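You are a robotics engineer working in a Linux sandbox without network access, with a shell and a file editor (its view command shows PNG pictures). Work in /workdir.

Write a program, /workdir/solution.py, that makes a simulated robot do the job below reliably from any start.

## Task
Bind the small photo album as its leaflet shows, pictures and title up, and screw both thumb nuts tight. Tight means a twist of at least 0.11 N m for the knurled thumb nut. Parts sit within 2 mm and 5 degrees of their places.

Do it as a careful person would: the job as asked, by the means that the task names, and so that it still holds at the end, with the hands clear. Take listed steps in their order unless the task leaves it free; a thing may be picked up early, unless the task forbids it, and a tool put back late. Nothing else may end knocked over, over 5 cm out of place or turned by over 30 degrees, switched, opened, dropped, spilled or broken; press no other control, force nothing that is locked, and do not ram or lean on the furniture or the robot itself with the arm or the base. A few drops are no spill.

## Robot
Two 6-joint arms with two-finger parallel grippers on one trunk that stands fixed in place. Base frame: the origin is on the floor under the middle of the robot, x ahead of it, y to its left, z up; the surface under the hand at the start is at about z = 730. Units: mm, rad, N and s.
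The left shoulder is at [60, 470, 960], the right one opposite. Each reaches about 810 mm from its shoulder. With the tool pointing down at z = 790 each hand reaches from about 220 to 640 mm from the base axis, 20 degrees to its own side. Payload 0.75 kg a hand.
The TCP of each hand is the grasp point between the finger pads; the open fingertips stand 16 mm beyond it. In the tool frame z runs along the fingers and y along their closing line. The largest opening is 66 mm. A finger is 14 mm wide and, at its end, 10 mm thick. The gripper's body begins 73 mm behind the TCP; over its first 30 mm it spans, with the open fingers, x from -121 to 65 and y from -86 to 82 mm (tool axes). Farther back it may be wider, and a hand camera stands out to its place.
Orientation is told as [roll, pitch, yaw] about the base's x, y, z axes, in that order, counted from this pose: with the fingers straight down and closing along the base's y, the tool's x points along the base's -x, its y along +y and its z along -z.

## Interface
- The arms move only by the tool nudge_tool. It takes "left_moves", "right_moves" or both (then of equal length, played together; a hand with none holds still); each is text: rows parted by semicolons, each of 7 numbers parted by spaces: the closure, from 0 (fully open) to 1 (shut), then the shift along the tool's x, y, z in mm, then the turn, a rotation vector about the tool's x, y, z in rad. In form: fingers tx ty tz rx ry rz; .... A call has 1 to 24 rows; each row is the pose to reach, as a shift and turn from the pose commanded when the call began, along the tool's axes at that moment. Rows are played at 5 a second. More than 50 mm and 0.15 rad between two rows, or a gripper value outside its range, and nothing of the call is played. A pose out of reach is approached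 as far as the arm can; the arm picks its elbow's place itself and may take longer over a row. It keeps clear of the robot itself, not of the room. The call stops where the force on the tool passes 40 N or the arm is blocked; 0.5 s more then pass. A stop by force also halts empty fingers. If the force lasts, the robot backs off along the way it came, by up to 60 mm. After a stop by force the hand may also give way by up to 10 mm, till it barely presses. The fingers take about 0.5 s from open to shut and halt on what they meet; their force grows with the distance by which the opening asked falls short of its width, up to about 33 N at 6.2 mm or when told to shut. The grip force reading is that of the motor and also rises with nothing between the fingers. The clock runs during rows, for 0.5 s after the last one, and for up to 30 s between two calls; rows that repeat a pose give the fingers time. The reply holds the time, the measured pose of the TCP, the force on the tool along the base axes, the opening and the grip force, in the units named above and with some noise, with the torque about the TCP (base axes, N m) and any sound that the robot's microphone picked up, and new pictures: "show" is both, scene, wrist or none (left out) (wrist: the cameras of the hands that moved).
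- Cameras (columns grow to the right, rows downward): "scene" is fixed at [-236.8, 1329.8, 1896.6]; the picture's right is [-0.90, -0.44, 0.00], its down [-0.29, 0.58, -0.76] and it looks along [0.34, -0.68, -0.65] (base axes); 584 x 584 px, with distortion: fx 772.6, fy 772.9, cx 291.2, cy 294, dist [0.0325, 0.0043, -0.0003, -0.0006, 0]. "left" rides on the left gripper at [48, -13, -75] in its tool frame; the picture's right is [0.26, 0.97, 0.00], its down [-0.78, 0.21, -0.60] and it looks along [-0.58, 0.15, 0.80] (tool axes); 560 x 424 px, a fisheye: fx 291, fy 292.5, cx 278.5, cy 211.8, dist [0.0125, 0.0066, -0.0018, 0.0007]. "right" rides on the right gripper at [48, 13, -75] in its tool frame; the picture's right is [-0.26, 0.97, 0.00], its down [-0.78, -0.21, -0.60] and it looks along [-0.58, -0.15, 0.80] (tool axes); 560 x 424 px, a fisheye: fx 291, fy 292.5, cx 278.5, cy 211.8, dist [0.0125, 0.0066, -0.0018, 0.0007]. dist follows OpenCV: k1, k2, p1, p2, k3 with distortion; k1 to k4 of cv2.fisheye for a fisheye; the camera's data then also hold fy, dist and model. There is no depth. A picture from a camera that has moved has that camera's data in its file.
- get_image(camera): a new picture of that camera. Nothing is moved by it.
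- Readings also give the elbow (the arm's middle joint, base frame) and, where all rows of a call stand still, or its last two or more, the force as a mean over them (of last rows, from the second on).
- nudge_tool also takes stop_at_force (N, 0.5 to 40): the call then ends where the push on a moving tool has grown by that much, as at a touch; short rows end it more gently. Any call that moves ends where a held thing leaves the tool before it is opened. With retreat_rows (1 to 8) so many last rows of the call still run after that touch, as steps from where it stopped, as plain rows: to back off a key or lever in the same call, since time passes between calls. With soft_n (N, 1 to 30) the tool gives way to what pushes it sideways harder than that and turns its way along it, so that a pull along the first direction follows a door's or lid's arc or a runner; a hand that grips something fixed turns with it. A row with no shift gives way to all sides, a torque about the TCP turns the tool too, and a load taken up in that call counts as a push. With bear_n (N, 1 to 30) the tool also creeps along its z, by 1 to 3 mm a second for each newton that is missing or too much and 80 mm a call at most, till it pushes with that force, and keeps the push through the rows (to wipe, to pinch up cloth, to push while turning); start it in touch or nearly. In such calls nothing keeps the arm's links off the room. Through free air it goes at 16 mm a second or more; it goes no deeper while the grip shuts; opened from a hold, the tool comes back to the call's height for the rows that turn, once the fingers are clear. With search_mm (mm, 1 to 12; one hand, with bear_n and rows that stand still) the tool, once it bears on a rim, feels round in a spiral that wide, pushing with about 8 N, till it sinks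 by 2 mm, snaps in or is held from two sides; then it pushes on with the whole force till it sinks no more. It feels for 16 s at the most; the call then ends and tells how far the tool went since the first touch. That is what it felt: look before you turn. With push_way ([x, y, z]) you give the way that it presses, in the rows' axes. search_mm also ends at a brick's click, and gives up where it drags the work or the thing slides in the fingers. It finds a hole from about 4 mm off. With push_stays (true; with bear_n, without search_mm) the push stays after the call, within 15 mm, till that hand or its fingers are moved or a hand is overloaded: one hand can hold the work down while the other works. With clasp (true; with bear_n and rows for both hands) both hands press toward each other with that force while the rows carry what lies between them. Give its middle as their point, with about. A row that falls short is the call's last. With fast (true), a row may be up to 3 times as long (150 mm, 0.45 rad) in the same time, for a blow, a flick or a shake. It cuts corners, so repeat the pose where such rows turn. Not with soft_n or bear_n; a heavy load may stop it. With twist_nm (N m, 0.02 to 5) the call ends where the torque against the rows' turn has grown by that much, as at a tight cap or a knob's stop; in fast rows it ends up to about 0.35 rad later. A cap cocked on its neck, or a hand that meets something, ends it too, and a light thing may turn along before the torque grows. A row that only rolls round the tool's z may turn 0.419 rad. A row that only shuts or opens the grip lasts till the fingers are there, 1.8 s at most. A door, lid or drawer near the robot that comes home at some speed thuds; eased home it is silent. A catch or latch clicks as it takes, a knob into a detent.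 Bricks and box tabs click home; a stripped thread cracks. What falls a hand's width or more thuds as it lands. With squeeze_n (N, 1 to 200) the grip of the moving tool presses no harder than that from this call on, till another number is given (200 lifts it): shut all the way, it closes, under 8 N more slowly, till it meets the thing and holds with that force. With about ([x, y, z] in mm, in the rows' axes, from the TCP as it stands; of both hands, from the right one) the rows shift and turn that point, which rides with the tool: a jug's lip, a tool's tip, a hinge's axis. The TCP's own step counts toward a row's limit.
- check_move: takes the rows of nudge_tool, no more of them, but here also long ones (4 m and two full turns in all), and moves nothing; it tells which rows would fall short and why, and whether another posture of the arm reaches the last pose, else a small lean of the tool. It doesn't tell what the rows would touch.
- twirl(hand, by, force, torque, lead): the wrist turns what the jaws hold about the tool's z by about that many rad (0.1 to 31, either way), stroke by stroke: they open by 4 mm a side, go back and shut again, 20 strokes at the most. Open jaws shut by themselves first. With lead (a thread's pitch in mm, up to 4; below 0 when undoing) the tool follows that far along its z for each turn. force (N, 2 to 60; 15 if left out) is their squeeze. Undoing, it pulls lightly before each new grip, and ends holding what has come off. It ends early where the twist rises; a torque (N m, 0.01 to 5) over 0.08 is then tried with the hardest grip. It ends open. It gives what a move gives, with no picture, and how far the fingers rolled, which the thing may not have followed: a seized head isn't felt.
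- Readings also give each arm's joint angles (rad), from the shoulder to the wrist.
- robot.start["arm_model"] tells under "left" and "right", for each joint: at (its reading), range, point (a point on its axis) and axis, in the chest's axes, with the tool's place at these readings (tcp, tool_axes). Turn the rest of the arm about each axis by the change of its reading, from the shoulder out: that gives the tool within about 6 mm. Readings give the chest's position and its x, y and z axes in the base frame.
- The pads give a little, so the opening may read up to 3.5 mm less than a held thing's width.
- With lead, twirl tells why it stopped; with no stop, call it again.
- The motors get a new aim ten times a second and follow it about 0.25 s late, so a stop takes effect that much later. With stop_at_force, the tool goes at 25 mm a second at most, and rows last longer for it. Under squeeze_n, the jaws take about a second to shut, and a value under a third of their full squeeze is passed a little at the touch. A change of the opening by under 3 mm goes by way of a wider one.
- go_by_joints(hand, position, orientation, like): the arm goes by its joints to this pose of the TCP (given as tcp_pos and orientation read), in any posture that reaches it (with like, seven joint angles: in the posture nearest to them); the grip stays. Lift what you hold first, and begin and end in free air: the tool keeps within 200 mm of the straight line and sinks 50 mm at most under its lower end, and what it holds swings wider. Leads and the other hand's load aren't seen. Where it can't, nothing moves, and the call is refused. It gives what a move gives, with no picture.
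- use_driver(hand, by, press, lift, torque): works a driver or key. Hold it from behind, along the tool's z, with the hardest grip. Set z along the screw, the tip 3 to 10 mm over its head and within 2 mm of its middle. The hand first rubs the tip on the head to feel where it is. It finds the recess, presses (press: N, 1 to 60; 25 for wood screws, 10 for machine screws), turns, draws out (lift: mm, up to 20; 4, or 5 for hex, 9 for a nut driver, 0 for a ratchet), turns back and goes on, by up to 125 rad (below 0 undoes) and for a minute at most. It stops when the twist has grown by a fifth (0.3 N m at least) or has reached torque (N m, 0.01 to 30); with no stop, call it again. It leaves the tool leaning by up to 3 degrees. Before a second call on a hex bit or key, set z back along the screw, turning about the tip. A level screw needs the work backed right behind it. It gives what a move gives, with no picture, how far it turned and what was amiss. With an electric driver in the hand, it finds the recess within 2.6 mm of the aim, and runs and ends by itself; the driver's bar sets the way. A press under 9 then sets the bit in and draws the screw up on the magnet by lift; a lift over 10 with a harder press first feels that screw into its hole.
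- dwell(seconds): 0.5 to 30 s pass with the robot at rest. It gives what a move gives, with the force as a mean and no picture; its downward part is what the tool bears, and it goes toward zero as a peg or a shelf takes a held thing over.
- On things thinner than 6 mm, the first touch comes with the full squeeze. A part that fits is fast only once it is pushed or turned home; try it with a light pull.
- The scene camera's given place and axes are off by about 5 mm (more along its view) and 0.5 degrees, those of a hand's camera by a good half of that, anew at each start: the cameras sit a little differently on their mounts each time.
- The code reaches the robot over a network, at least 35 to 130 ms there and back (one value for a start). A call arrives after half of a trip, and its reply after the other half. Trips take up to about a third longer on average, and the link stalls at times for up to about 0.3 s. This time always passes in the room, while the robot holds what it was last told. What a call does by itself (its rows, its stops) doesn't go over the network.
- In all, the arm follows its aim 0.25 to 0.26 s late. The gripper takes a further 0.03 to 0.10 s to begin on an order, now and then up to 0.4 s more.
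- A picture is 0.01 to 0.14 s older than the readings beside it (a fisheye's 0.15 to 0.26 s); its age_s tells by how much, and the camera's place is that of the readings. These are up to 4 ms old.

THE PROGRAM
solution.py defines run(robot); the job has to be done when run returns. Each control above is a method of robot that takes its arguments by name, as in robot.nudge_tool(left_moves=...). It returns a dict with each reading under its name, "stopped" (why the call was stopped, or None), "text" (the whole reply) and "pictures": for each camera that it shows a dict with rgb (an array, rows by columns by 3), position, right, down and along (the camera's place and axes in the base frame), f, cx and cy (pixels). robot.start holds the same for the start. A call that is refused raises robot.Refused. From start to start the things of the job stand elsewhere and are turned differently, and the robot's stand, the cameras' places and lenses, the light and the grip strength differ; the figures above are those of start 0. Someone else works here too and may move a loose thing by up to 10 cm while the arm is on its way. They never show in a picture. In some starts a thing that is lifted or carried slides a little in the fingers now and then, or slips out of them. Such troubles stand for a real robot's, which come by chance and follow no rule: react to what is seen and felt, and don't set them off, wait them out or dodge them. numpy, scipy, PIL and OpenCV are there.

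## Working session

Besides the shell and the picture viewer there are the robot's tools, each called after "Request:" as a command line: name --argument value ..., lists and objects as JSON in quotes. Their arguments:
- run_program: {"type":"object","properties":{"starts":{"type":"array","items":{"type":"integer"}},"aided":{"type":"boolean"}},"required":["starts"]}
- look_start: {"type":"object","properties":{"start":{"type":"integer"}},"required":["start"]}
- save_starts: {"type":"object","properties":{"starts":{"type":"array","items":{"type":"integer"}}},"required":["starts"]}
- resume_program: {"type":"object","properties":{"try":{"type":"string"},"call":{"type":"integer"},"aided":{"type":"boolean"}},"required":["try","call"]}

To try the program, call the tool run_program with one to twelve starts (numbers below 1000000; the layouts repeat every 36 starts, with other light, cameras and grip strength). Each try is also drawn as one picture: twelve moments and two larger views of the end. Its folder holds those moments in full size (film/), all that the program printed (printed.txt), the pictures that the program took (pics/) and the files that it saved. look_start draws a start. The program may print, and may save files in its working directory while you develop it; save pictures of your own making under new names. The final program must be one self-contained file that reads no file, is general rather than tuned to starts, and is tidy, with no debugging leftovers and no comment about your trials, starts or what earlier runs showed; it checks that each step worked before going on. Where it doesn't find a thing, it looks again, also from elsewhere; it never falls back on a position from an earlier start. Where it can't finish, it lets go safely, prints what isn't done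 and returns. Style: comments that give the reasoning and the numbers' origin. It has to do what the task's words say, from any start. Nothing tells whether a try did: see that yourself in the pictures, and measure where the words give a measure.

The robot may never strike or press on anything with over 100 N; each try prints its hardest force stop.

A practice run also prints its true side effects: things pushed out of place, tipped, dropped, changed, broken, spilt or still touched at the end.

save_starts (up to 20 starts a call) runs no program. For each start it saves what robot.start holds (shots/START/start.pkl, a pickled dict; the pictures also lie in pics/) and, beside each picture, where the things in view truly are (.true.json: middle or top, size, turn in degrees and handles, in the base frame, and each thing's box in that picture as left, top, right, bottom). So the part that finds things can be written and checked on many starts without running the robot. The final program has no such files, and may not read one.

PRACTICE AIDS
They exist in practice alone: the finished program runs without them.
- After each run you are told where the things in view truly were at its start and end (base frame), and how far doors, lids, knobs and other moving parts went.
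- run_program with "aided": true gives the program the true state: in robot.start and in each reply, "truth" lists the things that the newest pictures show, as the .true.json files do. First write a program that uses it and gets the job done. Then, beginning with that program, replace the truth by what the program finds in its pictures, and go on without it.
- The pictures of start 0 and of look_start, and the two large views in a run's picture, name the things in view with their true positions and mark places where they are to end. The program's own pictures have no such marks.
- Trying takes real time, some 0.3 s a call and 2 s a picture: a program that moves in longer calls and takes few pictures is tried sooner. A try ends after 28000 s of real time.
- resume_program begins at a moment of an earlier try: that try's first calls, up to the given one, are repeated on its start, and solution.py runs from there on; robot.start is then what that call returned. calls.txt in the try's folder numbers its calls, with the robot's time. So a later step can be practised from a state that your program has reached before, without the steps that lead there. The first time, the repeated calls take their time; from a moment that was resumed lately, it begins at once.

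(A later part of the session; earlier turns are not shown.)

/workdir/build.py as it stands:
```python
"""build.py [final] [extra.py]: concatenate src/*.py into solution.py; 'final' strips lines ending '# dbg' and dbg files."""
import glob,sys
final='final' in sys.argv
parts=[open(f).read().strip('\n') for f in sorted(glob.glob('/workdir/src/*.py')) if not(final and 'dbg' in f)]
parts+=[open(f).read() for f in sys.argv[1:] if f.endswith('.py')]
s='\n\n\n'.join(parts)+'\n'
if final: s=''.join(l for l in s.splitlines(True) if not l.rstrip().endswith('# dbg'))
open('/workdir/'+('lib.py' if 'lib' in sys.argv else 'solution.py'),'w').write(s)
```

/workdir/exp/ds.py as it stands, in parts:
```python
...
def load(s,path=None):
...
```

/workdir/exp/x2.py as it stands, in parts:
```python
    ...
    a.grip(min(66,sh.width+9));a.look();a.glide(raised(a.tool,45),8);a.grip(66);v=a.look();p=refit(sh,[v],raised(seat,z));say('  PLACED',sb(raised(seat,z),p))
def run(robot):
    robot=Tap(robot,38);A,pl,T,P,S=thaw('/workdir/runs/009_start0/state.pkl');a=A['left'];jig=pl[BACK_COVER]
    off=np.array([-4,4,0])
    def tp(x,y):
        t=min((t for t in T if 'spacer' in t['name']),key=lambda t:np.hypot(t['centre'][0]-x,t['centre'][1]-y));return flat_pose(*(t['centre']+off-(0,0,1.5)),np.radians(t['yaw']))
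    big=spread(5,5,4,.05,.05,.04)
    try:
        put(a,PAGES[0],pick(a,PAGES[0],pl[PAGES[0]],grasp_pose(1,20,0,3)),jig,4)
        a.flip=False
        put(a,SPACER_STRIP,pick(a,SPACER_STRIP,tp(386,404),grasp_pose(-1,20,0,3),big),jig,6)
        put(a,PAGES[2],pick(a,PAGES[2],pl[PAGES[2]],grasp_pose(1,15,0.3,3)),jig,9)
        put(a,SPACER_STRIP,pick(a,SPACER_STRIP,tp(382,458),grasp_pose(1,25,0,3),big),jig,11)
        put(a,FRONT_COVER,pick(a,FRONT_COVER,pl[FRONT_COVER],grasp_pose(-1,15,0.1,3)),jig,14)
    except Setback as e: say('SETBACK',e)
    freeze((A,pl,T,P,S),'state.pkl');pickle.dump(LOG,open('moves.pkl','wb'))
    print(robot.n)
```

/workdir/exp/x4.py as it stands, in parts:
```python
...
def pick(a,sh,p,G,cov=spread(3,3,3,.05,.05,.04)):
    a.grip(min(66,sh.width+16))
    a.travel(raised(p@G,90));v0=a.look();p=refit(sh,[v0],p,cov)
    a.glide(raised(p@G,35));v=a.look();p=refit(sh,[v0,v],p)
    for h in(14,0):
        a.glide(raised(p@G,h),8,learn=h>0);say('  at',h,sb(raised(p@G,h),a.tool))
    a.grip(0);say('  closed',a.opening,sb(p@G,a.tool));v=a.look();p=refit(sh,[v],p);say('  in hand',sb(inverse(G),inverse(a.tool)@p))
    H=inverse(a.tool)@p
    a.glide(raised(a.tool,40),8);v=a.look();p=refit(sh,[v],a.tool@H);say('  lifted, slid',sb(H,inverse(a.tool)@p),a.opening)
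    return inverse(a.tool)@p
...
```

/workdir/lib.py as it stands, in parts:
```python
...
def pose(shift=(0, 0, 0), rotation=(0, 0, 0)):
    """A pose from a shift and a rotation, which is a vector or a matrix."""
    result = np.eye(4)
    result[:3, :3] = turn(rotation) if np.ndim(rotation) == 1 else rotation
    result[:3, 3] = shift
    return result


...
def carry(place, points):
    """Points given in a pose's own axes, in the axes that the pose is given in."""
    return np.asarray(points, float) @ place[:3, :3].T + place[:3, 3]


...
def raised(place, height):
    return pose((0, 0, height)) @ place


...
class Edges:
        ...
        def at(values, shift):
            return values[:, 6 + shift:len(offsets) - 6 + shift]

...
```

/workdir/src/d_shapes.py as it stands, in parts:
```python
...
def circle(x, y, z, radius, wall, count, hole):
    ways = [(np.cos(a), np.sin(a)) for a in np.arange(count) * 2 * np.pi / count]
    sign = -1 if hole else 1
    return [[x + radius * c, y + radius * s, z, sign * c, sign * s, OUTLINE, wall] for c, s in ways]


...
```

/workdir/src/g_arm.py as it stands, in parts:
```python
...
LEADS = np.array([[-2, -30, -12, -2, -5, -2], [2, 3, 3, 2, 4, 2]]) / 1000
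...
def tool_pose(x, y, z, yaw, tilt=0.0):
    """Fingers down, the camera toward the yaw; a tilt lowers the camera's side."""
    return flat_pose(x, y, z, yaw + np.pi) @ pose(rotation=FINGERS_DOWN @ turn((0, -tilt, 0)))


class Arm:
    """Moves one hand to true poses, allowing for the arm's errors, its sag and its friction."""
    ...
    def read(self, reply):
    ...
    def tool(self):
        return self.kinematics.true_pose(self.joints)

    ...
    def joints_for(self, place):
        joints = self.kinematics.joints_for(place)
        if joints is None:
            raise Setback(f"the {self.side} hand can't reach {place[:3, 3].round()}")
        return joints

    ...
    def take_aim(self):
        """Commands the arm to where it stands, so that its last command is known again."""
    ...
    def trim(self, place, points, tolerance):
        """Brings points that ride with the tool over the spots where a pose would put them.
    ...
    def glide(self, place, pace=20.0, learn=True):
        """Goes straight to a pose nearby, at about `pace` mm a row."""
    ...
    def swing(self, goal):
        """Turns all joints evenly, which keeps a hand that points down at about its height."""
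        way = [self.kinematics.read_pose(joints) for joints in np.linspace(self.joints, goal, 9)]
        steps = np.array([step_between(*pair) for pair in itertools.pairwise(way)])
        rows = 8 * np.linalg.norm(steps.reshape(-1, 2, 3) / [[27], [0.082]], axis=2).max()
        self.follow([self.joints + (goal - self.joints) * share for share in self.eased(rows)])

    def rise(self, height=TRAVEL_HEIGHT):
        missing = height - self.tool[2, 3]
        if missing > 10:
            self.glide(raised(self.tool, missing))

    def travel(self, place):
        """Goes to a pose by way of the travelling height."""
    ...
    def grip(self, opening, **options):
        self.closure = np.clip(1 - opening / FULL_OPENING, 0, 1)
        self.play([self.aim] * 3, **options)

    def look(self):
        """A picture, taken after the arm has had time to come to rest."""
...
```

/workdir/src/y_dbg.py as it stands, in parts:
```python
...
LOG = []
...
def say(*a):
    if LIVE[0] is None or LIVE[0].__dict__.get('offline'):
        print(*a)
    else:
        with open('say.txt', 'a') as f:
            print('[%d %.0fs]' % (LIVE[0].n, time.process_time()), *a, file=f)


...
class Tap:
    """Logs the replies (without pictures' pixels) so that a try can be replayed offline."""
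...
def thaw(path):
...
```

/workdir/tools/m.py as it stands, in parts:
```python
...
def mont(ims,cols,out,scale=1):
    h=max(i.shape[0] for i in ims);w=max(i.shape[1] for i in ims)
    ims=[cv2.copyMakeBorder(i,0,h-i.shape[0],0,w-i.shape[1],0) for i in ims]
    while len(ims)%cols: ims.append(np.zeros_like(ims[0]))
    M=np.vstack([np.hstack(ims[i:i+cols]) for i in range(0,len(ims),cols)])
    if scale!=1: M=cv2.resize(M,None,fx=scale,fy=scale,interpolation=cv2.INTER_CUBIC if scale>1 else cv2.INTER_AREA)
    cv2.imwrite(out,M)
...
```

Request:
resume_program --try "009_start0" --call 38 --aided true

```text
start 0: the program crashed; ended at 149 s after 26 calls; force stops 0; side effects: al nut0 is still touched; picture: runs/014_start0/film.png
truly, at the start (base frame, mm): blue album page middle [280.0, 319.0, 750.0], turned 104.0 degrees; album spacer middle [252.0, 415.0, 747.0], turned 119.0 degrees; orange album page middle [477.0, -94.0, 748.0], turned -1.0 degrees; album spacer middle [310.0, 339.0, 748.0], turned 78.0 degrees; yellow album page middle [498.0, 200.0, 748.0], turned -179.0 degrees; album spacer middle [386.0, 404.0, 747.0], turned -27.0 degrees; green album page middle [479.0, -5.0, 748.0], turned -1.0 degrees; album spacer middle [382.0, 458.0, 731.0], turned 164.0 degrees; album front cover middle [482.0, 84.0, 748.0], turned -1.0 degrees; knurled thumb nut middle [355.0, 30.0, 737.0], turned 93.0 degrees; knurled thumb nut middle [361.0, -63.0, 737.0], turned -36.0 degrees; album back cover middle [285.0, 100.0, 762.0], turned -90.0 degrees; spacer rest middle [322.0, 365.0, 738.0], turned 2.0 degrees; page rest middle [482.0, 84.0, 738.0], turned -91.0 degrees; album leaflet middle [735.0, 147.0, 863.0], turned -90.0 degrees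; pink mailer right inner wall middle [320.0, 518.0, 731.0], turned to -0.0 degrees (shut 90.0, open 0.0)
truly, at the end (base frame, mm): blue album page middle [280.0, 319.0, 750.0], turned 104.0 degrees; album spacer middle [252.0, 415.0, 747.0], turned 119.0 degrees; orange album page middle [477.0, -94.0, 748.0], turned -1.0 degrees; album spacer middle [310.0, 339.0, 748.0], turned 78.0 degrees; yellow album page middle [498.0, 200.0, 748.0], turned -179.0 degrees; album spacer middle [386.0, 404.0, 747.0], turned -27.0 degrees; green album page middle [479.0, -5.0, 748.0], turned -1.0 degrees; album spacer middle [382.0, 458.0, 731.0], turned 164.0 degrees; album front cover middle [482.0, 84.0, 748.0], turned -1.0 degrees; knurled thumb nut middle [305.0, 161.0, 790.0], turned 3.0 degrees; knurled thumb nut middle [361.0, -63.0, 737.0], turned -36.0 degrees; album back cover middle [285.0, 100.0, 762.0], turned -90.0 degrees; page rest middle [482.0, 84.0, 738.0], turned -91.0 degrees; spacer rest middle [322.0, 365.0, 738.0], turned 2.0 degrees; pink mailer right inner wall middle [320.0, 518.0, 731.0], turned to -0.0 degrees (shut 90.0, open 0.0); pink mailer right wall top middle [320.0, 548.0, 731.0], turned to -0.0 degrees (shut 90.0, open 0.0)
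truly, parts that move: pink mailer right inner wall turns from 90 (shut) to 0 (open) degrees: -0 at the start, -0 to -0 on the way, -0 at the end; pink mailer right wall top turns from 90 (shut) to 0 (open) degrees: -0 at the start, -0 to -0 on the way, -0 at the end; pink mailer right outer wall turns from 90 (shut) to 0 (open) degrees: -0 at the start, -0 to -0 on the way, -0 at the end; pink mailer right back ear turns from 90 (shut) to 0 (open) degrees: 0 at the start, 0 to 0 on the way, 0 at the end; pink mailer right front ear turns from 90 (shut) to 0 (open) degrees: -0 at the start, -0 to -0 on the way, -0 at the end
Traceback (most recent call last):
  File "solution.py", line 1043, in run
    a.glide(raised(top,h-3),2,learn=False);say('  in',h,sb(post,a.tool@H),(a.aim-a.joints)*1e3)
                   ^^^
NameError: name 'top' is not defined. Did you mean: 'Tap'?
```

```bash
cd /workdir && cut -c1-250 runs/014_start0/say.txt | tail -n +4 | sed 's/  */ /g; s/\.0,/,/g'
```

```text
[47 2s] at 14 [ 0.71 1.71 0.93 0.01 -0.11 -0.15]
[48 2s] at 7 [-0.42 -1.42 -0.86 0.7 -0.24 -0.06]
[49 2s] at 0 [-2.54 -0.59 -0.17 0.01 -0.17 -0.53]
[51 2s] trim 2 worst 0.40
[53 2s] closed 16.1 [ 0.58 0.74 0.12 -0.57 0.89 -0.67]
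[54 2s] fit thumb nut [352.57 34.94 729.96 0. -0. 0. ] n6 0.40 sd [0.7 0.47 0.93 0.06 0.06 0.06]
[54 2s] in hand [-1.19 0.16 18.87]
[56 2s] fit thumb nut [352.15 34.98 762.95 0.43 0.15 0.09] n6 0.43 sd [0.67 0.45 0.9 0.06 0.06 0.06]
[56 2s] lifted [-1.25 0.22 19.02] 16.1
[61 2s] over 24 [ 0.67 -0.58 -1.29 -0.26 0.25 -0.07]
[62 2s] over 12 [-0.86 1.31 0.08 0.24 0.08 -0.28]
[63 2s] over 3 [-0.17 -0.89 0.09 0.25 0.07 -0.13]
```

```bash
cd /workdir && python3 - <<'E'
p='exp/x4.py';s=open(p).read()
s=s.replace("        a.look()\n\n        def tr","        a.trim(at(3),[H[:3,3]],.5);a.look();top=a.tool\n        def tr")
open(p,'w').write(s)
E
grep -c "top=a.tool" exp/x4.py; tail -22 exp/x4.py; python3 build.py exp/x4.py
```

```text
1
            a.glide(raised(top,h-3),2,learn=False);say('  in',h,sb(post,a.tool@H),(a.aim-a.joints)*1e3)
        tr('set');a.aim0=a.aim.copy()
        a.relax();tr('neutral');a.grip(28);tr('open')
        def roll(to,pace=.3,**k):
            n=int(abs(to-a.aim[5])/pace)+1
            return a.play([np.r_[a.aim[:5],x] for x in np.linspace(a.aim[5],to,n+1)[1:]],**k)
        a.glide(raised(a.tool,25));roll(2.85);tr('above');yaw=yaw_of(a.tool)
        c=lambda h:tool_pose(*post[:2,3],post[2,3]-5+3+16+h,yaw)
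        for h in(14,7,0): a.glide(c(h),4);say('  centre',sb(c(h),a.tool))
        a.trim(c(0),[(0,0,10)],.4);a.relax()
        for i in range(7):
            a.grip(0,squeeze_n=15);a.grip(0);tr('shut')
            if i<2: 
                q=a.joints.copy();a.glide(raised(a.tool,-4),2,learn=False)
            for x in(1,-1,-2.9):
                r=roll(x);say('   ',x,sb(post,a.tool@H)[:3],'lead',(a.aim-a.joints)*1e3,r['left_ft_torque'],r['left_wrist_force'])
            tr('turned')
            if i<2:a.relax()
            a.grip(28);tr('open');roll(2.9)
    except Setback as e: say('SETBACK',e)
    pickle.dump(LOG,open('moves.pkl','wb'))
    print(robot.n)
```

Request:
resume_program --try "009_start0" --call 38 --aided true

```text
start 0: the program ran to its end; ended at 320 s after 134 calls; force stops 0; side effects: none; picture: runs/015_start0/film.png
truly, at the start (base frame, mm): blue album page middle [280.0, 319.0, 750.0], turned 104.0 degrees; album spacer middle [252.0, 415.0, 747.0], turned 119.0 degrees; orange album page middle [477.0, -94.0, 748.0], turned -1.0 degrees; album spacer middle [310.0, 339.0, 748.0], turned 78.0 degrees; yellow album page middle [498.0, 200.0, 748.0], turned -179.0 degrees; album spacer middle [386.0, 404.0, 747.0], turned -27.0 degrees; green album page middle [479.0, -5.0, 748.0], turned -1.0 degrees; album spacer middle [382.0, 458.0, 731.0], turned 164.0 degrees; album front cover middle [482.0, 84.0, 748.0], turned -1.0 degrees; knurled thumb nut middle [355.0, 30.0, 737.0], turned 93.0 degrees; knurled thumb nut middle [361.0, -63.0, 737.0], turned -36.0 degrees; album back cover middle [285.0, 100.0, 762.0], turned -90.0 degrees; spacer rest middle [322.0, 365.0, 738.0], turned 2.0 degrees; page rest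 middle [482.0, 84.0, 738.0], turned -91.0 degrees; album leaflet middle [735.0, 147.0, 863.0], turned -90.0 degrees; pink mailer right inner wall middle [320.0, 518.0, 731.0], turned to -0.0 degrees (shut 90.0, open 0.0)
truly, at the end (base frame, mm): blue album page middle [280.0, 319.0, 750.0], turned 104.0 degrees; album spacer middle [252.0, 415.0, 747.0], turned 119.0 degrees; orange album page middle [477.0, -94.0, 748.0], turned -1.0 degrees; album spacer middle [310.0, 339.0, 748.0], turned 78.0 degrees; yellow album page middle [498.0, 200.0, 748.0], turned -179.0 degrees; album spacer middle [386.0, 404.0, 747.0], turned -27.0 degrees; green album page middle [479.0, -5.0, 748.0], turned -1.0 degrees; album spacer middle [382.0, 458.0, 731.0], turned 164.0 degrees; album front cover middle [482.0, 84.0, 748.0], turned -1.0 degrees; knurled thumb nut middle [307.0, 159.0, 778.0], turned 8.0 degrees; knurled thumb nut middle [361.0, -63.0, 737.0], turned -36.0 degrees; album back cover middle [285.0, 100.0, 762.0], turned -90.0 degrees; page rest middle [482.0, 84.0, 738.0], turned -91.0 degrees; spacer rest middle [322.0, 365.0, 738.0], turned 2.0 degrees; pink mailer right inner wall middle [320.0, 518.0, 731.0], turned to -0.0 degrees (shut 90.0, open 0.0); pink mailer right wall top middle [320.0, 548.0, 731.0], turned to -0.0 degrees (shut 90.0, open 0.0)
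truly, parts that move: pink mailer right inner wall turns from 90 (shut) to 0 (open) degrees: -0 at the start, -0 to -0 on the way, -0 at the end; pink mailer right wall top turns from 90 (shut) to 0 (open) degrees: -0 at the start, -0 to -0 on the way, -0 at the end; pink mailer right outer wall turns from 90 (shut) to 0 (open) degrees: -0 at the start, -0 to -0 on the way, -0 at the end; pink mailer right back ear turns from 90 (shut) to 0 (open) degrees: 0 at the start, 0 to 0 on the way, 0 at the end; pink mailer right front ear turns from 90 (shut) to 0 (open) degrees: -0 at the start, -0 to -0 on the way, -0 at the end
172
```

```bash
cd /workdir && cut -c1-250 runs/015_start0/say.txt | tail -n +16 | sed 's/  */ /g; s/\.0,/,/g'
```

```text
[63 2s] trim 0 worst 0.11
[65 2s] in -2 [-0.37 -0.23 -1.88 0.07 -0.12 -0.38] [-0.61 -1.23 -0.09 2.44 -2.99 1.06]
[66 2s] in -5 [-0.54 0.04 -4.18 0.06 -0.13 -0.38] [ 0.31 0.34 -0.86 2.21 -4.93 -0.94]
[67 2s] in -7 [ 0.42 0.38 -5. 0.19 -0.3 -0.27] [-0.5 2.74 -0.44 2.07 -4.81 -3.66]
[68 2s] set [ 0.42 0.38 -5.1 0.19 -0.3 -0.27] lead [-0.5 2.51 -0.48 2.07 -4.53 -3.66] M [0.18, 0.16, 0.01] 16.3 [('b nut', [306, 161, 783.0], 2, 0), ('cover', [284, 101, 762.0], -90, 0)]
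[70 3s] neutral [ 0.42 0.67 -4.8 0.19 -0.3 -0.27] lead [ 1.55 -20.83 -4.68 0.18 -1.62 -0.23] M [0.13, 0.15, 0.01] 16.3 [('b nut', [306, 161, 783.0], 2, 0), ('cover', [285, 101, 762.0], -90, 0)]
[72 3s] open [ 0.66 0.8 -4.72 0.3 -0.41 -0.5 ] lead [ 1.24 -19.87 -6.06 0.67 1.55 3.09] M [0.05, 0.1, 0.05] 27.9 [('b nut', [306, 161, 783.0], 2, 0), ('cover', [285, 101, 762.0], -90, 0)]
[76 3s] above [ -1.01 0.41 23.45 -1.28 -0.21 -161.49] lead [ 1.81 -34.67 -8.4 -0.7 -0.87 5.02] M [0.03, 0.08, 0.04] 27.9 [('b nut', [306, 161, 783.0], 2, 0), ('cover', [285, 101, 762.0], -90, 0)]
[77 3s] centre [ 1.44 -0.95 -0.42 0.28 0.17 -0.01]
[78 3s] centre [-0.11 1.38 0.16 -0.28 0.04 -0.03]
[79 3s] centre [-0.11 0.96 0.75 -0.12 -0.07 -0.02]
[83 3s] trim 4 worst 0.06
[87 3s] shut [ -0.54 -0.73 -7.09 -0.87 0.19 -161.81] lead [ -0.65 -20.71 -4.01 4.21 0.84 -4.75] M [0.09, 0.13, 0.0] 17.3 [('b nut', [306, 160, 784.0], 2, 0), ('cover', [285, 100, 762.0], -90, 0)]
[89 3s] 1 [ 0.49 0.95 -9.61] lead [ -0.36 1.5 1.97 -1.59 -4.03 -14.14] [0.12, 0.16, 0.07] [1.8, -1.8, 8.0]
[90 3s] -1 [ 1.72 0.31 -10. ] lead [ 2.16 0.44 2.08 0.72 -3.98 -12.19] [0.17, 0.26, 0.02] [2.1, 0.6, 6.1]
[91 3s] -2.9 [ -0.22 -0.79 -10.21] lead [ 1.88 -0.62 3.12 1.66 -3.44 -9.94] [0.14, 0.19, 0.04] [2, -3.2, 3.8]
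[92 3s] turned [ -0.3 -0.83 -10.42 -0.3 -0.35 -130.58] lead [ 2.68 -0.85 2.57 -0.31 -2.5 -1.65] M [0.2, 0.22, 0.06] 16.2 [('b nut', [306, 161, 782.0], 49, 0), ('cover', [285, 100, 762.0], -90, 0)]
[95 3s] open [ -0.46 -0.43 -10.04 -0.14 -0.35 -130.53] lead [ 2.28 -18.92 -6.46 0.88 2.11 -0.27] M [0.1, 0.14, 0.03] 28.5 [('b nut', [306, 160, 782.0], 49, 0), ('cover', [285, 100, 762.0], -90, 0)]
[101 3s] shut [ 0.25 -0.5 -9.57 -0.14 -0.27 -158.53] lead [ 1.83 -18.56 -4.88 -6.24 1.89 9.57] M [0.19, 0.07, -0.03] 17.3 [('b nut', [306, 160, 782.0], 49, 0), ('cover', [285, 100, 762.0], -90, 0)]
[103 3s] 1 [ 0.23 1.92 -11.35] lead [ 1.14 4.12 0.51 -1.91 -5.19 -3.99] [-0.06, -0.13, -0.02] [-0.2, 0.8, 7.1]
[104 3s] -1 [ 1.1 0.91 -12.82] lead [ 2.41 0.53 0.18 3.28 -4.35 -6.59] [0.18, 0.03, -0.02] [0.4, 4, 7.4]
[105 3s] -2.9 [ -0.3 -0.61 -12.65] lead [ 1.23 0.34 1.49 2.2 -4.41 -16.59] [0.17, 0.24, 0.09] [1.4, -1, 4.7]
[106 3s] turned [ -0.32 -0.58 -12.65 -0.04 -0.21 -130.36] lead [ 0.88 0.58 1.02 3.27 -3.61 -6.75] M [0.21, 0.13, 0.0] 16.7 [('b nut', [306, 161, 782.0], 92, 0), ('cover', [285, 101, 762.0], -90, 0)]
[109 3s] open [ -0.29 -0.1 -12.46 0.06 -0.25 -130.36] lead [ 2.32 -20.33 -4.74 0.43 0.82 1.09] M [0.15, 0.17, 0.0] 27.8 [('b nut', [306, 161, 782.0], 92, 0), ('cover', [285, 100, 762.0], -90, 0)]
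[115 3s] shut [ 0.08 -0.4 -12.58 -0.05 0.11 -158.24] lead [ 0.3 -20.43 -5.15 -2.4 3.13 -0.98] M [0.18, 0.04, -0.03] 17.2 [('b nut', [306, 161, 782.0], 92, 0), ('cover', [284, 101, 762.0], -90, 0)]
[116 3s] 1 [ 0.69 1.6 -12.43] lead [ -1.84 -20.36 -4.7 0.99 0.5 -11.35] [0.1, 0.16, 0.05] [-0.4, -1.5, 0.8]
[117 3s] -1 [ 1.74 1.12 -12.14] lead [ 2.25 -19.17 -5.51 0.67 0.34 -4.15] [-0.04, -0.12, -0.02] [1.1, 1.4, -0.9]
[118 3s] -2.9 [ 0.22 -1.16 -12.37] lead [ -0.84 -19.02 -6.77 1.05 2.56 -8.02] [0.26, 0.13, -0.03] [1.6, -2.9, 0.0]
[119 3s] turned [ 0.25 -1.23 -12.37 0.12 -0.39 -130.6 ] lead [ 0.39 -19.25 -6.34 -2.76 1.8 0.08] M [0.25, 0.12, 0.0] 17.2 [('b nut', [305, 160, 782.0], 123, 1), ('cover', [284, 100, 763.0], -90, 1)]
[121 3s] open [ 0.13 -0.86 -12.28 0.18 -0.18 -130.6 ] lead [ -0.1 -18.63 -7.07 1.04 3.37 -3.26] M [0.12, 0.14, 0.02] 28.3 [('b nut', [306, 160, 781.0], 123, 0), ('cover', [284, 100, 762.0], -90, 0)]
[127 3s] shut [ 0.07 -0.2 -11.78 -0.05 0.11 -158.24] lead [ 0.71 -18.77 -4.39 -2.37 0.7 -0.64] M [0.09, -0.02, -0.03] 17.2 [('b nut', [306, 160, 781.0], 123, 0), ('cover', [285, 100, 762.0], -90, 0)]
[128 4s] 1 [ 0.82 2.5 -11.75] lead [ 0. -19.17 -3.66 0.32 0.42 -5.98] [0.18, 0.14, -0.05] [2.7, -0.9, -0.1]
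[129 4s] -1 [ 2.34 1.19 -11.44] lead [ 0.61 -17.8 -4.75 2.86 -0.04 -11.49] [-0.23, -0.2, -0.01] [-1.8, 3.1, 0.6]
[130 4s] -2.9 [ 0.56 -0.4 -11.39] lead [ 1.11 -17.62 -4.65 -1.49 0.5 -6.16] [-0.2, -0.18, -0.01] [-2.3, 2.3, -0.6]
[131 4s] turned [ 0.53 -0.43 -11.27 0.12 -0.38 -130.48] lead [ 1.48 -18.24 -2.91 -2.56 -2.64 -1.04] M [-0.22, -0.16, 0.03] 17.1 [('b nut', [306, 160, 781.0], 149, 0), ('cover', [285, 100, 763.0], -90, 1)]
[133 4s] open [ 0.91 0.25 -11.32 0.5 -0.18 -130.49] lead [ 1.42 -17.13 -5.28 -0.34 4.45 -2.61] M [0.15, 0.14, 0.0] 27.8 [('b nut', [307, 160, 780.0], 149, 0), ('cover', [285, 100, 762.0], -90, 0)]
[139 4s] shut [ -0.09 0.54 -11.08 -0.16 0.52 -158.34] lead [ -0.37 -17.25 -3.85 5.13 -0.19 -5.47] M [-0.08, -0.04, 0.03] 16.6 [('b nut', [307, 160, 780.0], 149, 0), ('cover', [285, 100, 762.0], -90, 0)]
[140 4s] 1 [ 0.67 2.36 -11.04] lead [ -1.2 -17.1 -4.12 3.31 -1.37 -18.41] [-0.22, -0.16, 0.07] [-1.5, 2.5, 0.5]
[141 4s] -1 [ 2.62 1.07 -11.06] lead [ 2.63 -16.99 -4.43 -4.31 -0.72 -2.16] [0.02, 0.04, 0.05] [0.4, -0.5, -0.2]
[142 4s] -2.9 [ 0.74 -0.7 -10.98] lead [ 0.37 -17.02 -3.79 -1.93 -1.95 -4.61] [-0.17, -0.2, 0.02] [-2.3, 1.9, 0.0]
[143 4s] turned [ 0.82 -0.62 -10.87 0.12 -0.37 -130.48] lead [ 0.6 -17.53 -2.3 -2.46 -3.94 -2.02] M [-0.16, -0.18, -0.04] 16.6 [('b nut', [306, 159, 780.0], -179, 0), ('cover', [285, 100, 763.0], -90, 0)]
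[145 4s] open [ 1.16 0.02 -11.01 0.44 -0.04 -130.54] lead [ -0.63 -16.73 -4.52 2.8 2.82 -6.08] M [0.16, 0.19, 0.06] 27.5 [('b nut', [306, 160, 780.0], -179, 0), ('cover', [285, 100, 762.0], -90, 0)]
[151 4s] shut [ 0.64 0.44 -10.28 -0.08 0.19 -158.4 ] lead [ 0.55 -16.99 -0.47 -0.95 -4.81 1.03] M [-0.14, -0.17, -0.02] 17.4 [('b nut', [307, 159, 780.0], -179, 0), ('cover', [285, 99, 762.0], -90, 0)]
[152 4s] 1 [ 0.7 2.69 -10.45] lead [ 0.87 -16.33 -2.68 -0.56 -3.87 -9.54] [0.23, 0.17, 0.01] [1.7, -1.5, 1.4]
[153 4s] -1 [ 3.18 1.1 -10.76] lead [ -0.36 -16.56 -3.8 1.43 -0.25 -13.46] [-0.16, -0.12, 0.03] [-1.8, 1.9, 0.6]
[154 4s] -2.9 [ 0.42 -0.14 -11.08] lead [ 0.6 -17.19 -3.94 1.83 -1.08 -12.21] [0.21, 0.14, -0.06] [1.6, -1.2, 1.4]
[155 4s] turned [ 0.32 -0.15 -11.18 0.18 -0.16 -130.25] lead [ 0.84 -17.27 -4.28 1.55 -0.71 -8.76] M [0.15, 0.16, 0.03] 16.5 [('b nut', [307, 159, 779.0], -132, 1), ('cover', [285, 99, 763.0], -90, 1)]
[157 4s] open [ 0.56 -0.12 -11.07 0.17 0.16 -130.64] lead [ -1.91 -17.06 -4.2 7.98 -0.11 -9.36] M [-0.13, -0.09, 0.02] 28.7 [('b nut', [307, 159, 779.0], -132, 0), ('cover', [285, 100, 762.0], -90, 0)]
[163 4s] shut [ 0.51 0.28 -10.9 0.12 0.06 -158.24] lead [ 1.81 -17.28 -2.93 -4.62 -0.56 2.14] M [-0.17, -0.13, -0.03] 17.3 [('b nut', [307, 159, 779.0], -132, 0), ('cover', [285, 99, 762.0], -90, 0)]
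[164 4s] 1 [ 0.37 2.2 -10.83] lead [ -0.15 -16.79 -3.65 0.97 -4.14 -9.7 ] [0.2, 0.15, -0.04] [2, -0.7, 0.6]
[165 4s] -1 [ 2.78 0.67 -11.06] lead [ -0.25 -16.37 -5.6 0.53 0.51 -12.64] [0.2, 0.24, 0.09] [0.5, -0.3, 0.6]
[166 4s] -2.9 [ 1. 0.25 -11.21] lead [ 1.08 -17.41 -4.21 0.29 2.86 -14.46] [-0.11, -0.14, 0.07] [-0.1, 0.3, 0.4]
[167 4s] turned [ 1.01 0.26 -11.22 0.51 -0.15 -130.14] lead [ 1.09 -17.03 -4.98 0.23 4.14 -9.38] M [-0.07, -0.11, 0.06] 16.7 [('b nut', [307, 159, 778.0], 8, 0), ('cover', [285, 100, 762.0], -90, 0)]
[169 4s] open [ 0.82 0.15 -11.19 0.3 0.07 -130.47] lead [ -0.84 -17.44 -4.06 5.52 1.61 -9.39] M [0, 0.04, 0.01] 27.4 [('b nut', [307, 159, 778.0], 8, 0), ('cover', [285, 100, 762.0], -90, 0)]
```

```bash
cd /workdir
cat > exp/lay.py <<'E'
import json,numpy as np,cv2,sys,glob
sys.path.insert(0,'/workdir/tools');from m import mont
def truth(k):
    T=[]
    for f in sorted(glob.glob(f'/workdir/shots/{k}/pics/000_*.true.json'))[::-1]:
        d=json.load(open(f));d=d if isinstance(d,list) else d['things']
        for t in d:
            if 'size' in t and not any(t['name']==u['name'] and t['centre']==u['centre'] for u in T): T.append(t)
    return T
COL={'blue':(255,120,40),'orange':(0,140,255),'yellow':(0,230,230),'green':(0,190,0),'front':(40,40,170),'back':(90,90,200),'album spacer':(50,50,50),'nut':(200,0,200),'rest':(170,210,230)}
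def draw(T,title='',S=.5):
    I=np.full((int(560*S),int(900*S),3),245,np.uint8);f=lambda p:np.int32(np.c_[(600-p[:,1])*S,(720-p[:,0])*S]*8)
    for s in(470,-470): cv2.circle(I,tuple(f(np.array([[60,s]]))[0].tolist()),int(588*S*8),(200,200,200),1,cv2.LINE_AA,3)
    for t in sorted(T,key=lambda t:t['centre'][2]-(100 if 'rest' in t['name'] or 'back' in t['name'] else 0)):
        c=[v for k,v in COL.items() if k in t['name']]
        if not c: continue
        a=np.radians(t['yaw']);R=np.array([[np.cos(a),-np.sin(a)],[np.sin(a),np.cos(a)]]);w,h=t['size'][:2]
        P=lambda q:f(np.array(q,float)@R.T+t['centre'][:2])
        q=P([(-w/2,-h/2),(w/2,-h/2),(w/2,h/2),(-w/2,h/2)]);cv2.fillConvexPoly(I,q,c[0],cv2.LINE_AA,3);cv2.polylines(I,[q],True,(255,255,255),1,cv2.LINE_AA,3)
        if h==58:
            for p in P([(-60,21),(60,21)]): cv2.circle(I,tuple(p.tolist()),14,(0,0,0),-1,cv2.LINE_AA,3)
        if t['tilt']>8: cv2.putText(I,str(t['tilt']),tuple((P([(0,0)])[0]//8).tolist()),0,.4,(0,0,255),1)
    cv2.putText(I,title,(3,16),0,.6,(0,0,0),2);return I
if __name__=='__main__':
    for n,r in(('a',range(20)),('b',range(20,36))): mont([draw(truth(k),str(k)) for k in r],4,f'/workdir/view/{n}.png')
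E
python3 exp/lay.py
```

```text
(no output)
```

View /workdir/view/a.png

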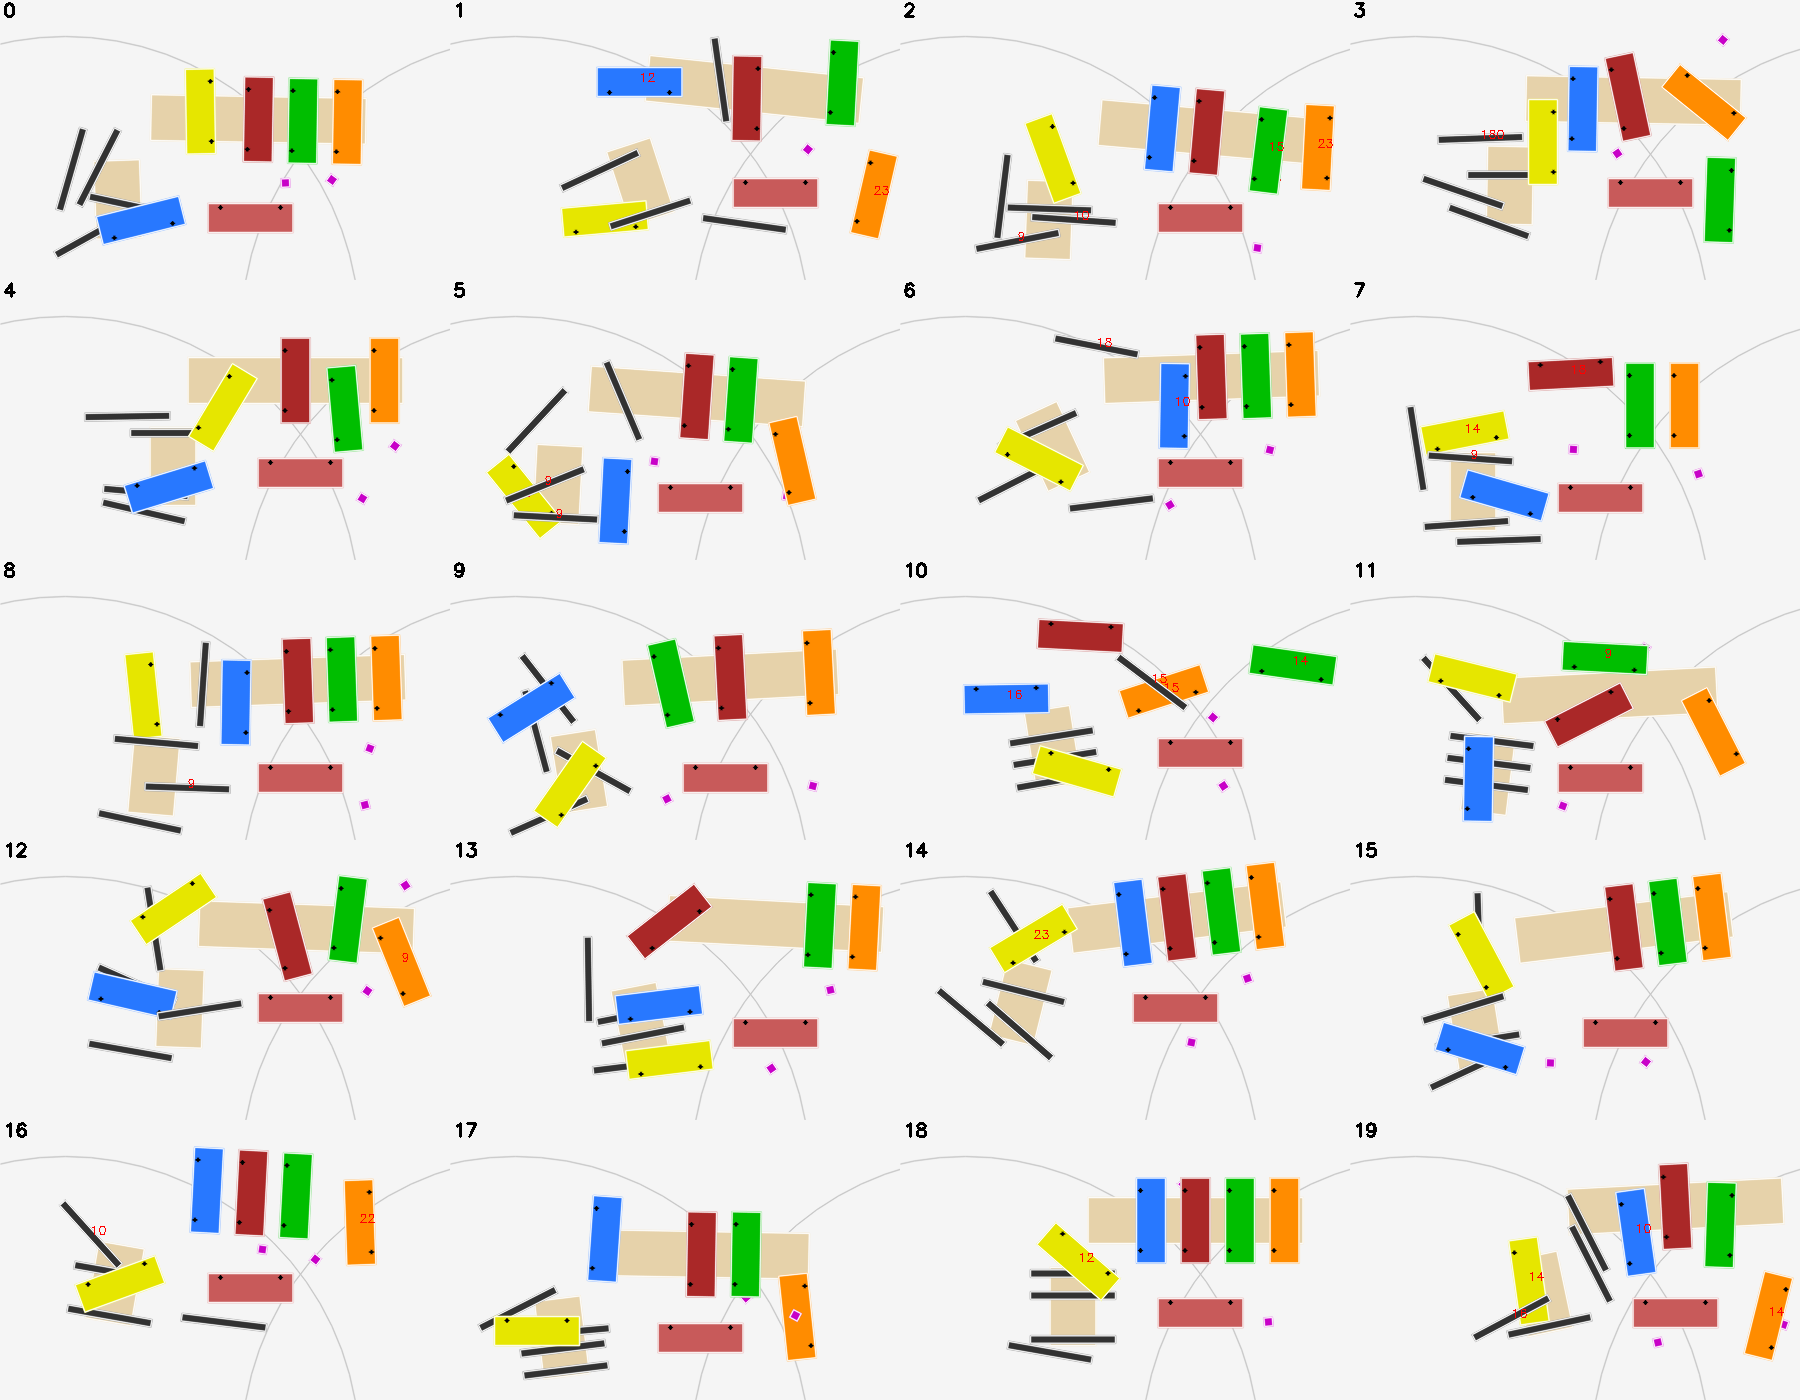

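View /workdir/view/b.png

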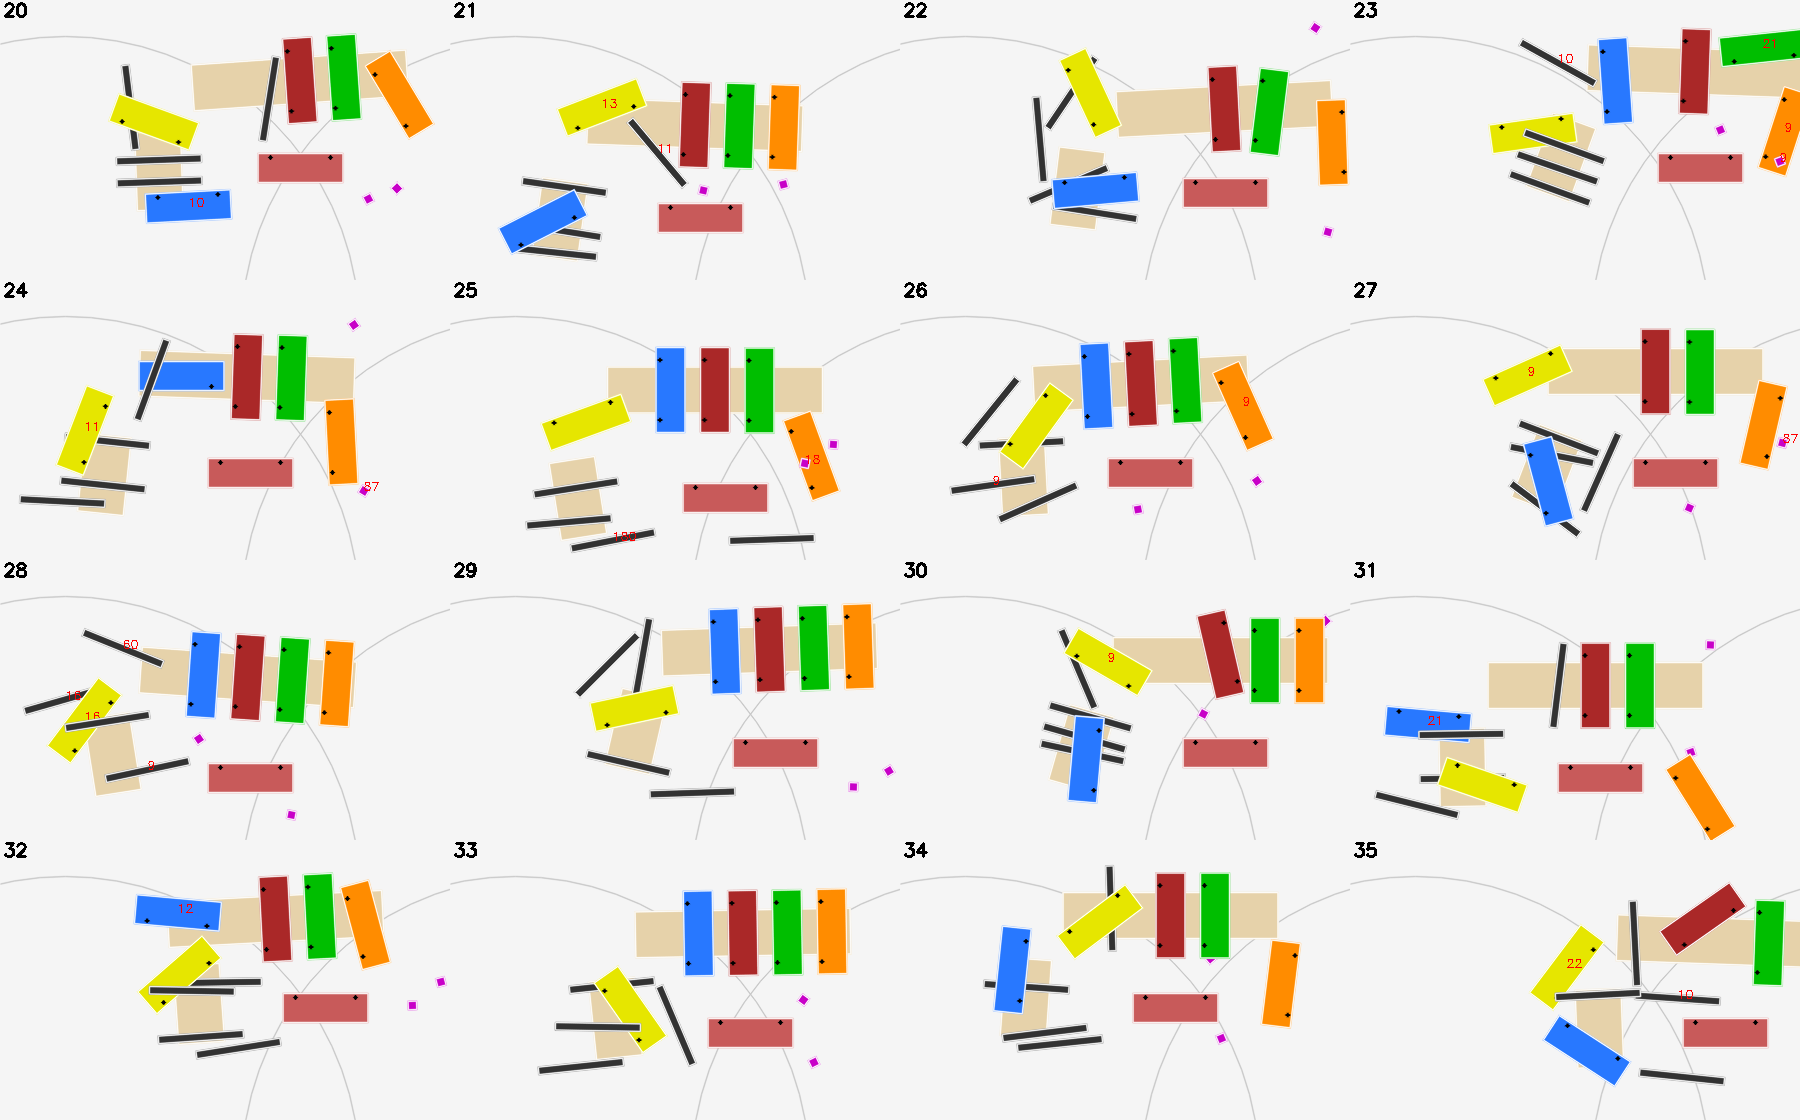

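```bash
cd /workdir && python3 - <<'E'
s=open('/workdir/exp/x2.py').read()
s=s[:s.index('def run')]+'''
def run(robot):
    robot=Tap(robot,38);A,pl,T,P,S=thaw('/workdir/runs/009_start0/state.pkl');a=A['left']
    a.rise();a.take_aim();a.leads=LEADS.copy()
    for op,lean,tilt in [(66,0,0),(66,10,0),(66,20,0),(66,30,0),(66,-10,0),(66,-20,0),(66,-30,0),(66,0,15),(66,0,30),(66,0,40),(66,0,50),(66,0,-15),(66,0,-25),(66,0,-33),(20,0,0),(20,20,0),(20,-20,0),(20,40,0)]:
        l,t=np.radians([lean,tilt]);g=tool_pose(510,370,730+16*np.cos(l)*np.cos(t)+op/2*abs(np.sin(l)),np.pi/2 if lean==0 else np.pi*.8,t)@pose(rotation=(l,0,0))
        try:
            if abs(a.opening-op)>3:a.grip(op)
            a.swing(a.joints_for(raised(g,45))) if a.tool[2,3]<830 else a.travel(raised(g,45))
            a.glide(raised(g,18),8);a.glide(raised(g,-5),3,learn=False)
            tl=a.tool;z=lambda x,y:carry(tl,(x,y,16))[2]
            say(op,lean,tilt,'inner tips',np.array([z(0,-op/2),z(0,op/2)])-730,'lag %.1f'%(tl[2,3]-g[2,3]+5),'axes z',tl[2,:3])
            a.glide(raised(a.tool,45),10)
        except Setback as e: say('SETBACK',op,lean,tilt,e)
    pickle.dump(LOG,open('moves.pkl','wb'))
'''
open('/workdir/exp/x5.py','w').write(s)
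E
python3 build.py exp/x5.py
```

```text
(no output)
```

Request:
resume_program --try "009_start0" --call 38

```text
start 0: the program ran to its end; ended at 262 s after 75 calls; force stops 0; side effects: none; picture: runs/016_start0/film.png
truly, at the start (base frame, mm): blue album page middle [280.0, 319.0, 750.0], turned 104.0 degrees; album spacer middle [252.0, 415.0, 747.0], turned 119.0 degrees; orange album page middle [477.0, -94.0, 748.0], turned -1.0 degrees; album spacer middle [310.0, 339.0, 748.0], turned 78.0 degrees; yellow album page middle [498.0, 200.0, 748.0], turned -179.0 degrees; album spacer middle [386.0, 404.0, 747.0], turned -27.0 degrees; green album page middle [479.0, -5.0, 748.0], turned -1.0 degrees; album spacer middle [382.0, 458.0, 731.0], turned 164.0 degrees; album front cover middle [482.0, 84.0, 748.0], turned -1.0 degrees; knurled thumb nut middle [355.0, 30.0, 737.0], turned 93.0 degrees; knurled thumb nut middle [361.0, -63.0, 737.0], turned -36.0 degrees; album back cover middle [285.0, 100.0, 762.0], turned -90.0 degrees; spacer rest middle [322.0, 365.0, 738.0], turned 2.0 degrees; page rest middle [482.0, 84.0, 738.0], turned -91.0 degrees; album leaflet middle [735.0, 147.0, 863.0], turned -90.0 degrees; pink mailer right inner wall middle [320.0, 518.0, 731.0], turned to -0.0 degrees (shut 90.0, open 0.0)
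truly, at the end (base frame, mm): blue album page middle [280.0, 319.0, 750.0], turned 104.0 degrees; album spacer middle [252.0, 415.0, 747.0], turned 119.0 degrees; orange album page middle [477.0, -94.0, 748.0], turned -1.0 degrees; album spacer middle [310.0, 339.0, 748.0], turned 78.0 degrees; yellow album page middle [498.0, 200.0, 748.0], turned -179.0 degrees; album spacer middle [386.0, 404.0, 747.0], turned -27.0 degrees; green album page middle [479.0, -5.0, 748.0], turned -1.0 degrees; album spacer middle [382.0, 458.0, 731.0], turned 164.0 degrees; album front cover middle [482.0, 84.0, 748.0], turned -1.0 degrees; knurled thumb nut middle [355.0, 30.0, 737.0], turned 93.0 degrees; knurled thumb nut middle [361.0, -63.0, 737.0], turned -36.0 degrees; spacer rest middle [322.0, 365.0, 738.0], turned 2.0 degrees; pink mailer right lid wing middle [471.0, 598.0, 731.0], turned to 0.0 degrees (shut 90.0, open 0.0); pink mailer right inner wall middle [320.0, 518.0, 731.0], turned to -0.0 degrees (shut 90.0, open 0.0); pink mailer right back ear middle [395.0, 589.0, 731.0], turned to 0.0 degrees (shut 90.0, open 0.0); pink mailer right wall top middle [320.0, 548.0, 731.0], turned to -0.0 degrees (shut 90.0, open 0.0)
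truly, parts that move: pink mailer right inner wall turns from 90 (shut) to 0 (open) degrees: -0 at the start, -0 to -0 on the way, -0 at the end; pink mailer right wall top turns from 90 (shut) to 0 (open) degrees: -0 at the start, -0 to -0 on the way, -0 at the end; pink mailer right outer wall turns from 90 (shut) to 0 (open) degrees: -0 at the start, -0 to -0 on the way, -0 at the end; pink mailer right back ear turns from 90 (shut) to 0 (open) degrees: 0 at the start, 0 to 0 on the way, 0 at the end; pink mailer right front ear turns from 90 (shut) to 0 (open) degrees: -0 at the start, -0 to -0 on the way, -0 at the end; pink mailer right lid wing turns from 90 (shut) to 0 (open) degrees: 0 at the start, 0 to 0 on the way, 0 at the end
```

```bash
cd /workdir && cut -c1-250 runs/016_start0/say.txt | sed 's/  */ /g'
```

```text
[39 2s] go_by_joints time: 107.6 None
[43 2s] 66 0 0 inner tips [-0.13 0.82] lag 5.3 axes z [ 0. 0.01 -1. ]
[47 2s] 66 10 0 inner tips [12.28 0.91] lag 5.9 axes z [-0. -0.17 -0.99]
[51 2s] 66 20 0 inner tips [24.99 2.63] lag 7.5 axes z [-0.01 -0.34 -0.94]
[55 2s] 66 30 0 inner tips [36.82 3.86] lag 8.8 axes z [-0. -0.5 -0.87]
[59 2s] 66 -10 0 inner tips [ 1.34 12.82] lag 6.3 axes z [ 0. 0.17 -0.98]
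[63 2s] 66 -20 0 inner tips [ 2.63 25.51] lag 7.8 axes z [ 0. 0.35 -0.94]
[67 2s] 66 -30 0 inner tips [ 4.09 37.29] lag 9.2 axes z [ 0.01 0.5 -0.86]
[71 3s] 66 0 15 inner tips [1.28 1.28] lag 6.2 axes z [-0.27 0. -0.96]
[75 3s] 66 0 30 inner tips [3.21 3.2 ] lag 8.2 axes z [-0.5 -0. -0.86]
[79 3s] 66 0 40 inner tips [4.35 4.35] lag 9.3 axes z [-0.64 0. -0.76]
[83 3s] 66 0 50 inner tips [5.02 4.92] lag 9.9 axes z [-0.77 -0. -0.64]
[87 3s] 66 0 -15 inner tips [1.4 1.6] lag 6.5 axes z [ 0.26 0. -0.97]
[91 3s] 66 0 -25 inner tips [2.51 2.79] lag 7.7 axes z [ 0.42 0. -0.91]
[95 3s] 66 0 -33 inner tips [3.42 3.39] lag 8.4 axes z [ 0.55 -0. -0.84]
[100 3s] 20 0 0 inner tips [-0.7 -0.77] lag 4.3 axes z [-0. -0. -1.]
[104 4s] 20 20 0 inner tips [9.4 2.56] lag 7.6 axes z [ 0. -0.34 -0.94]
[108 4s] 20 -20 0 inner tips [2.79 9.77] lag 7.8 axes z [-0. 0.35 -0.94]
[112 4s] 20 40 0 inner tips [18.41 5.5 ] lag 10.5 axes z [-0.01 -0.65 -0.76]
```

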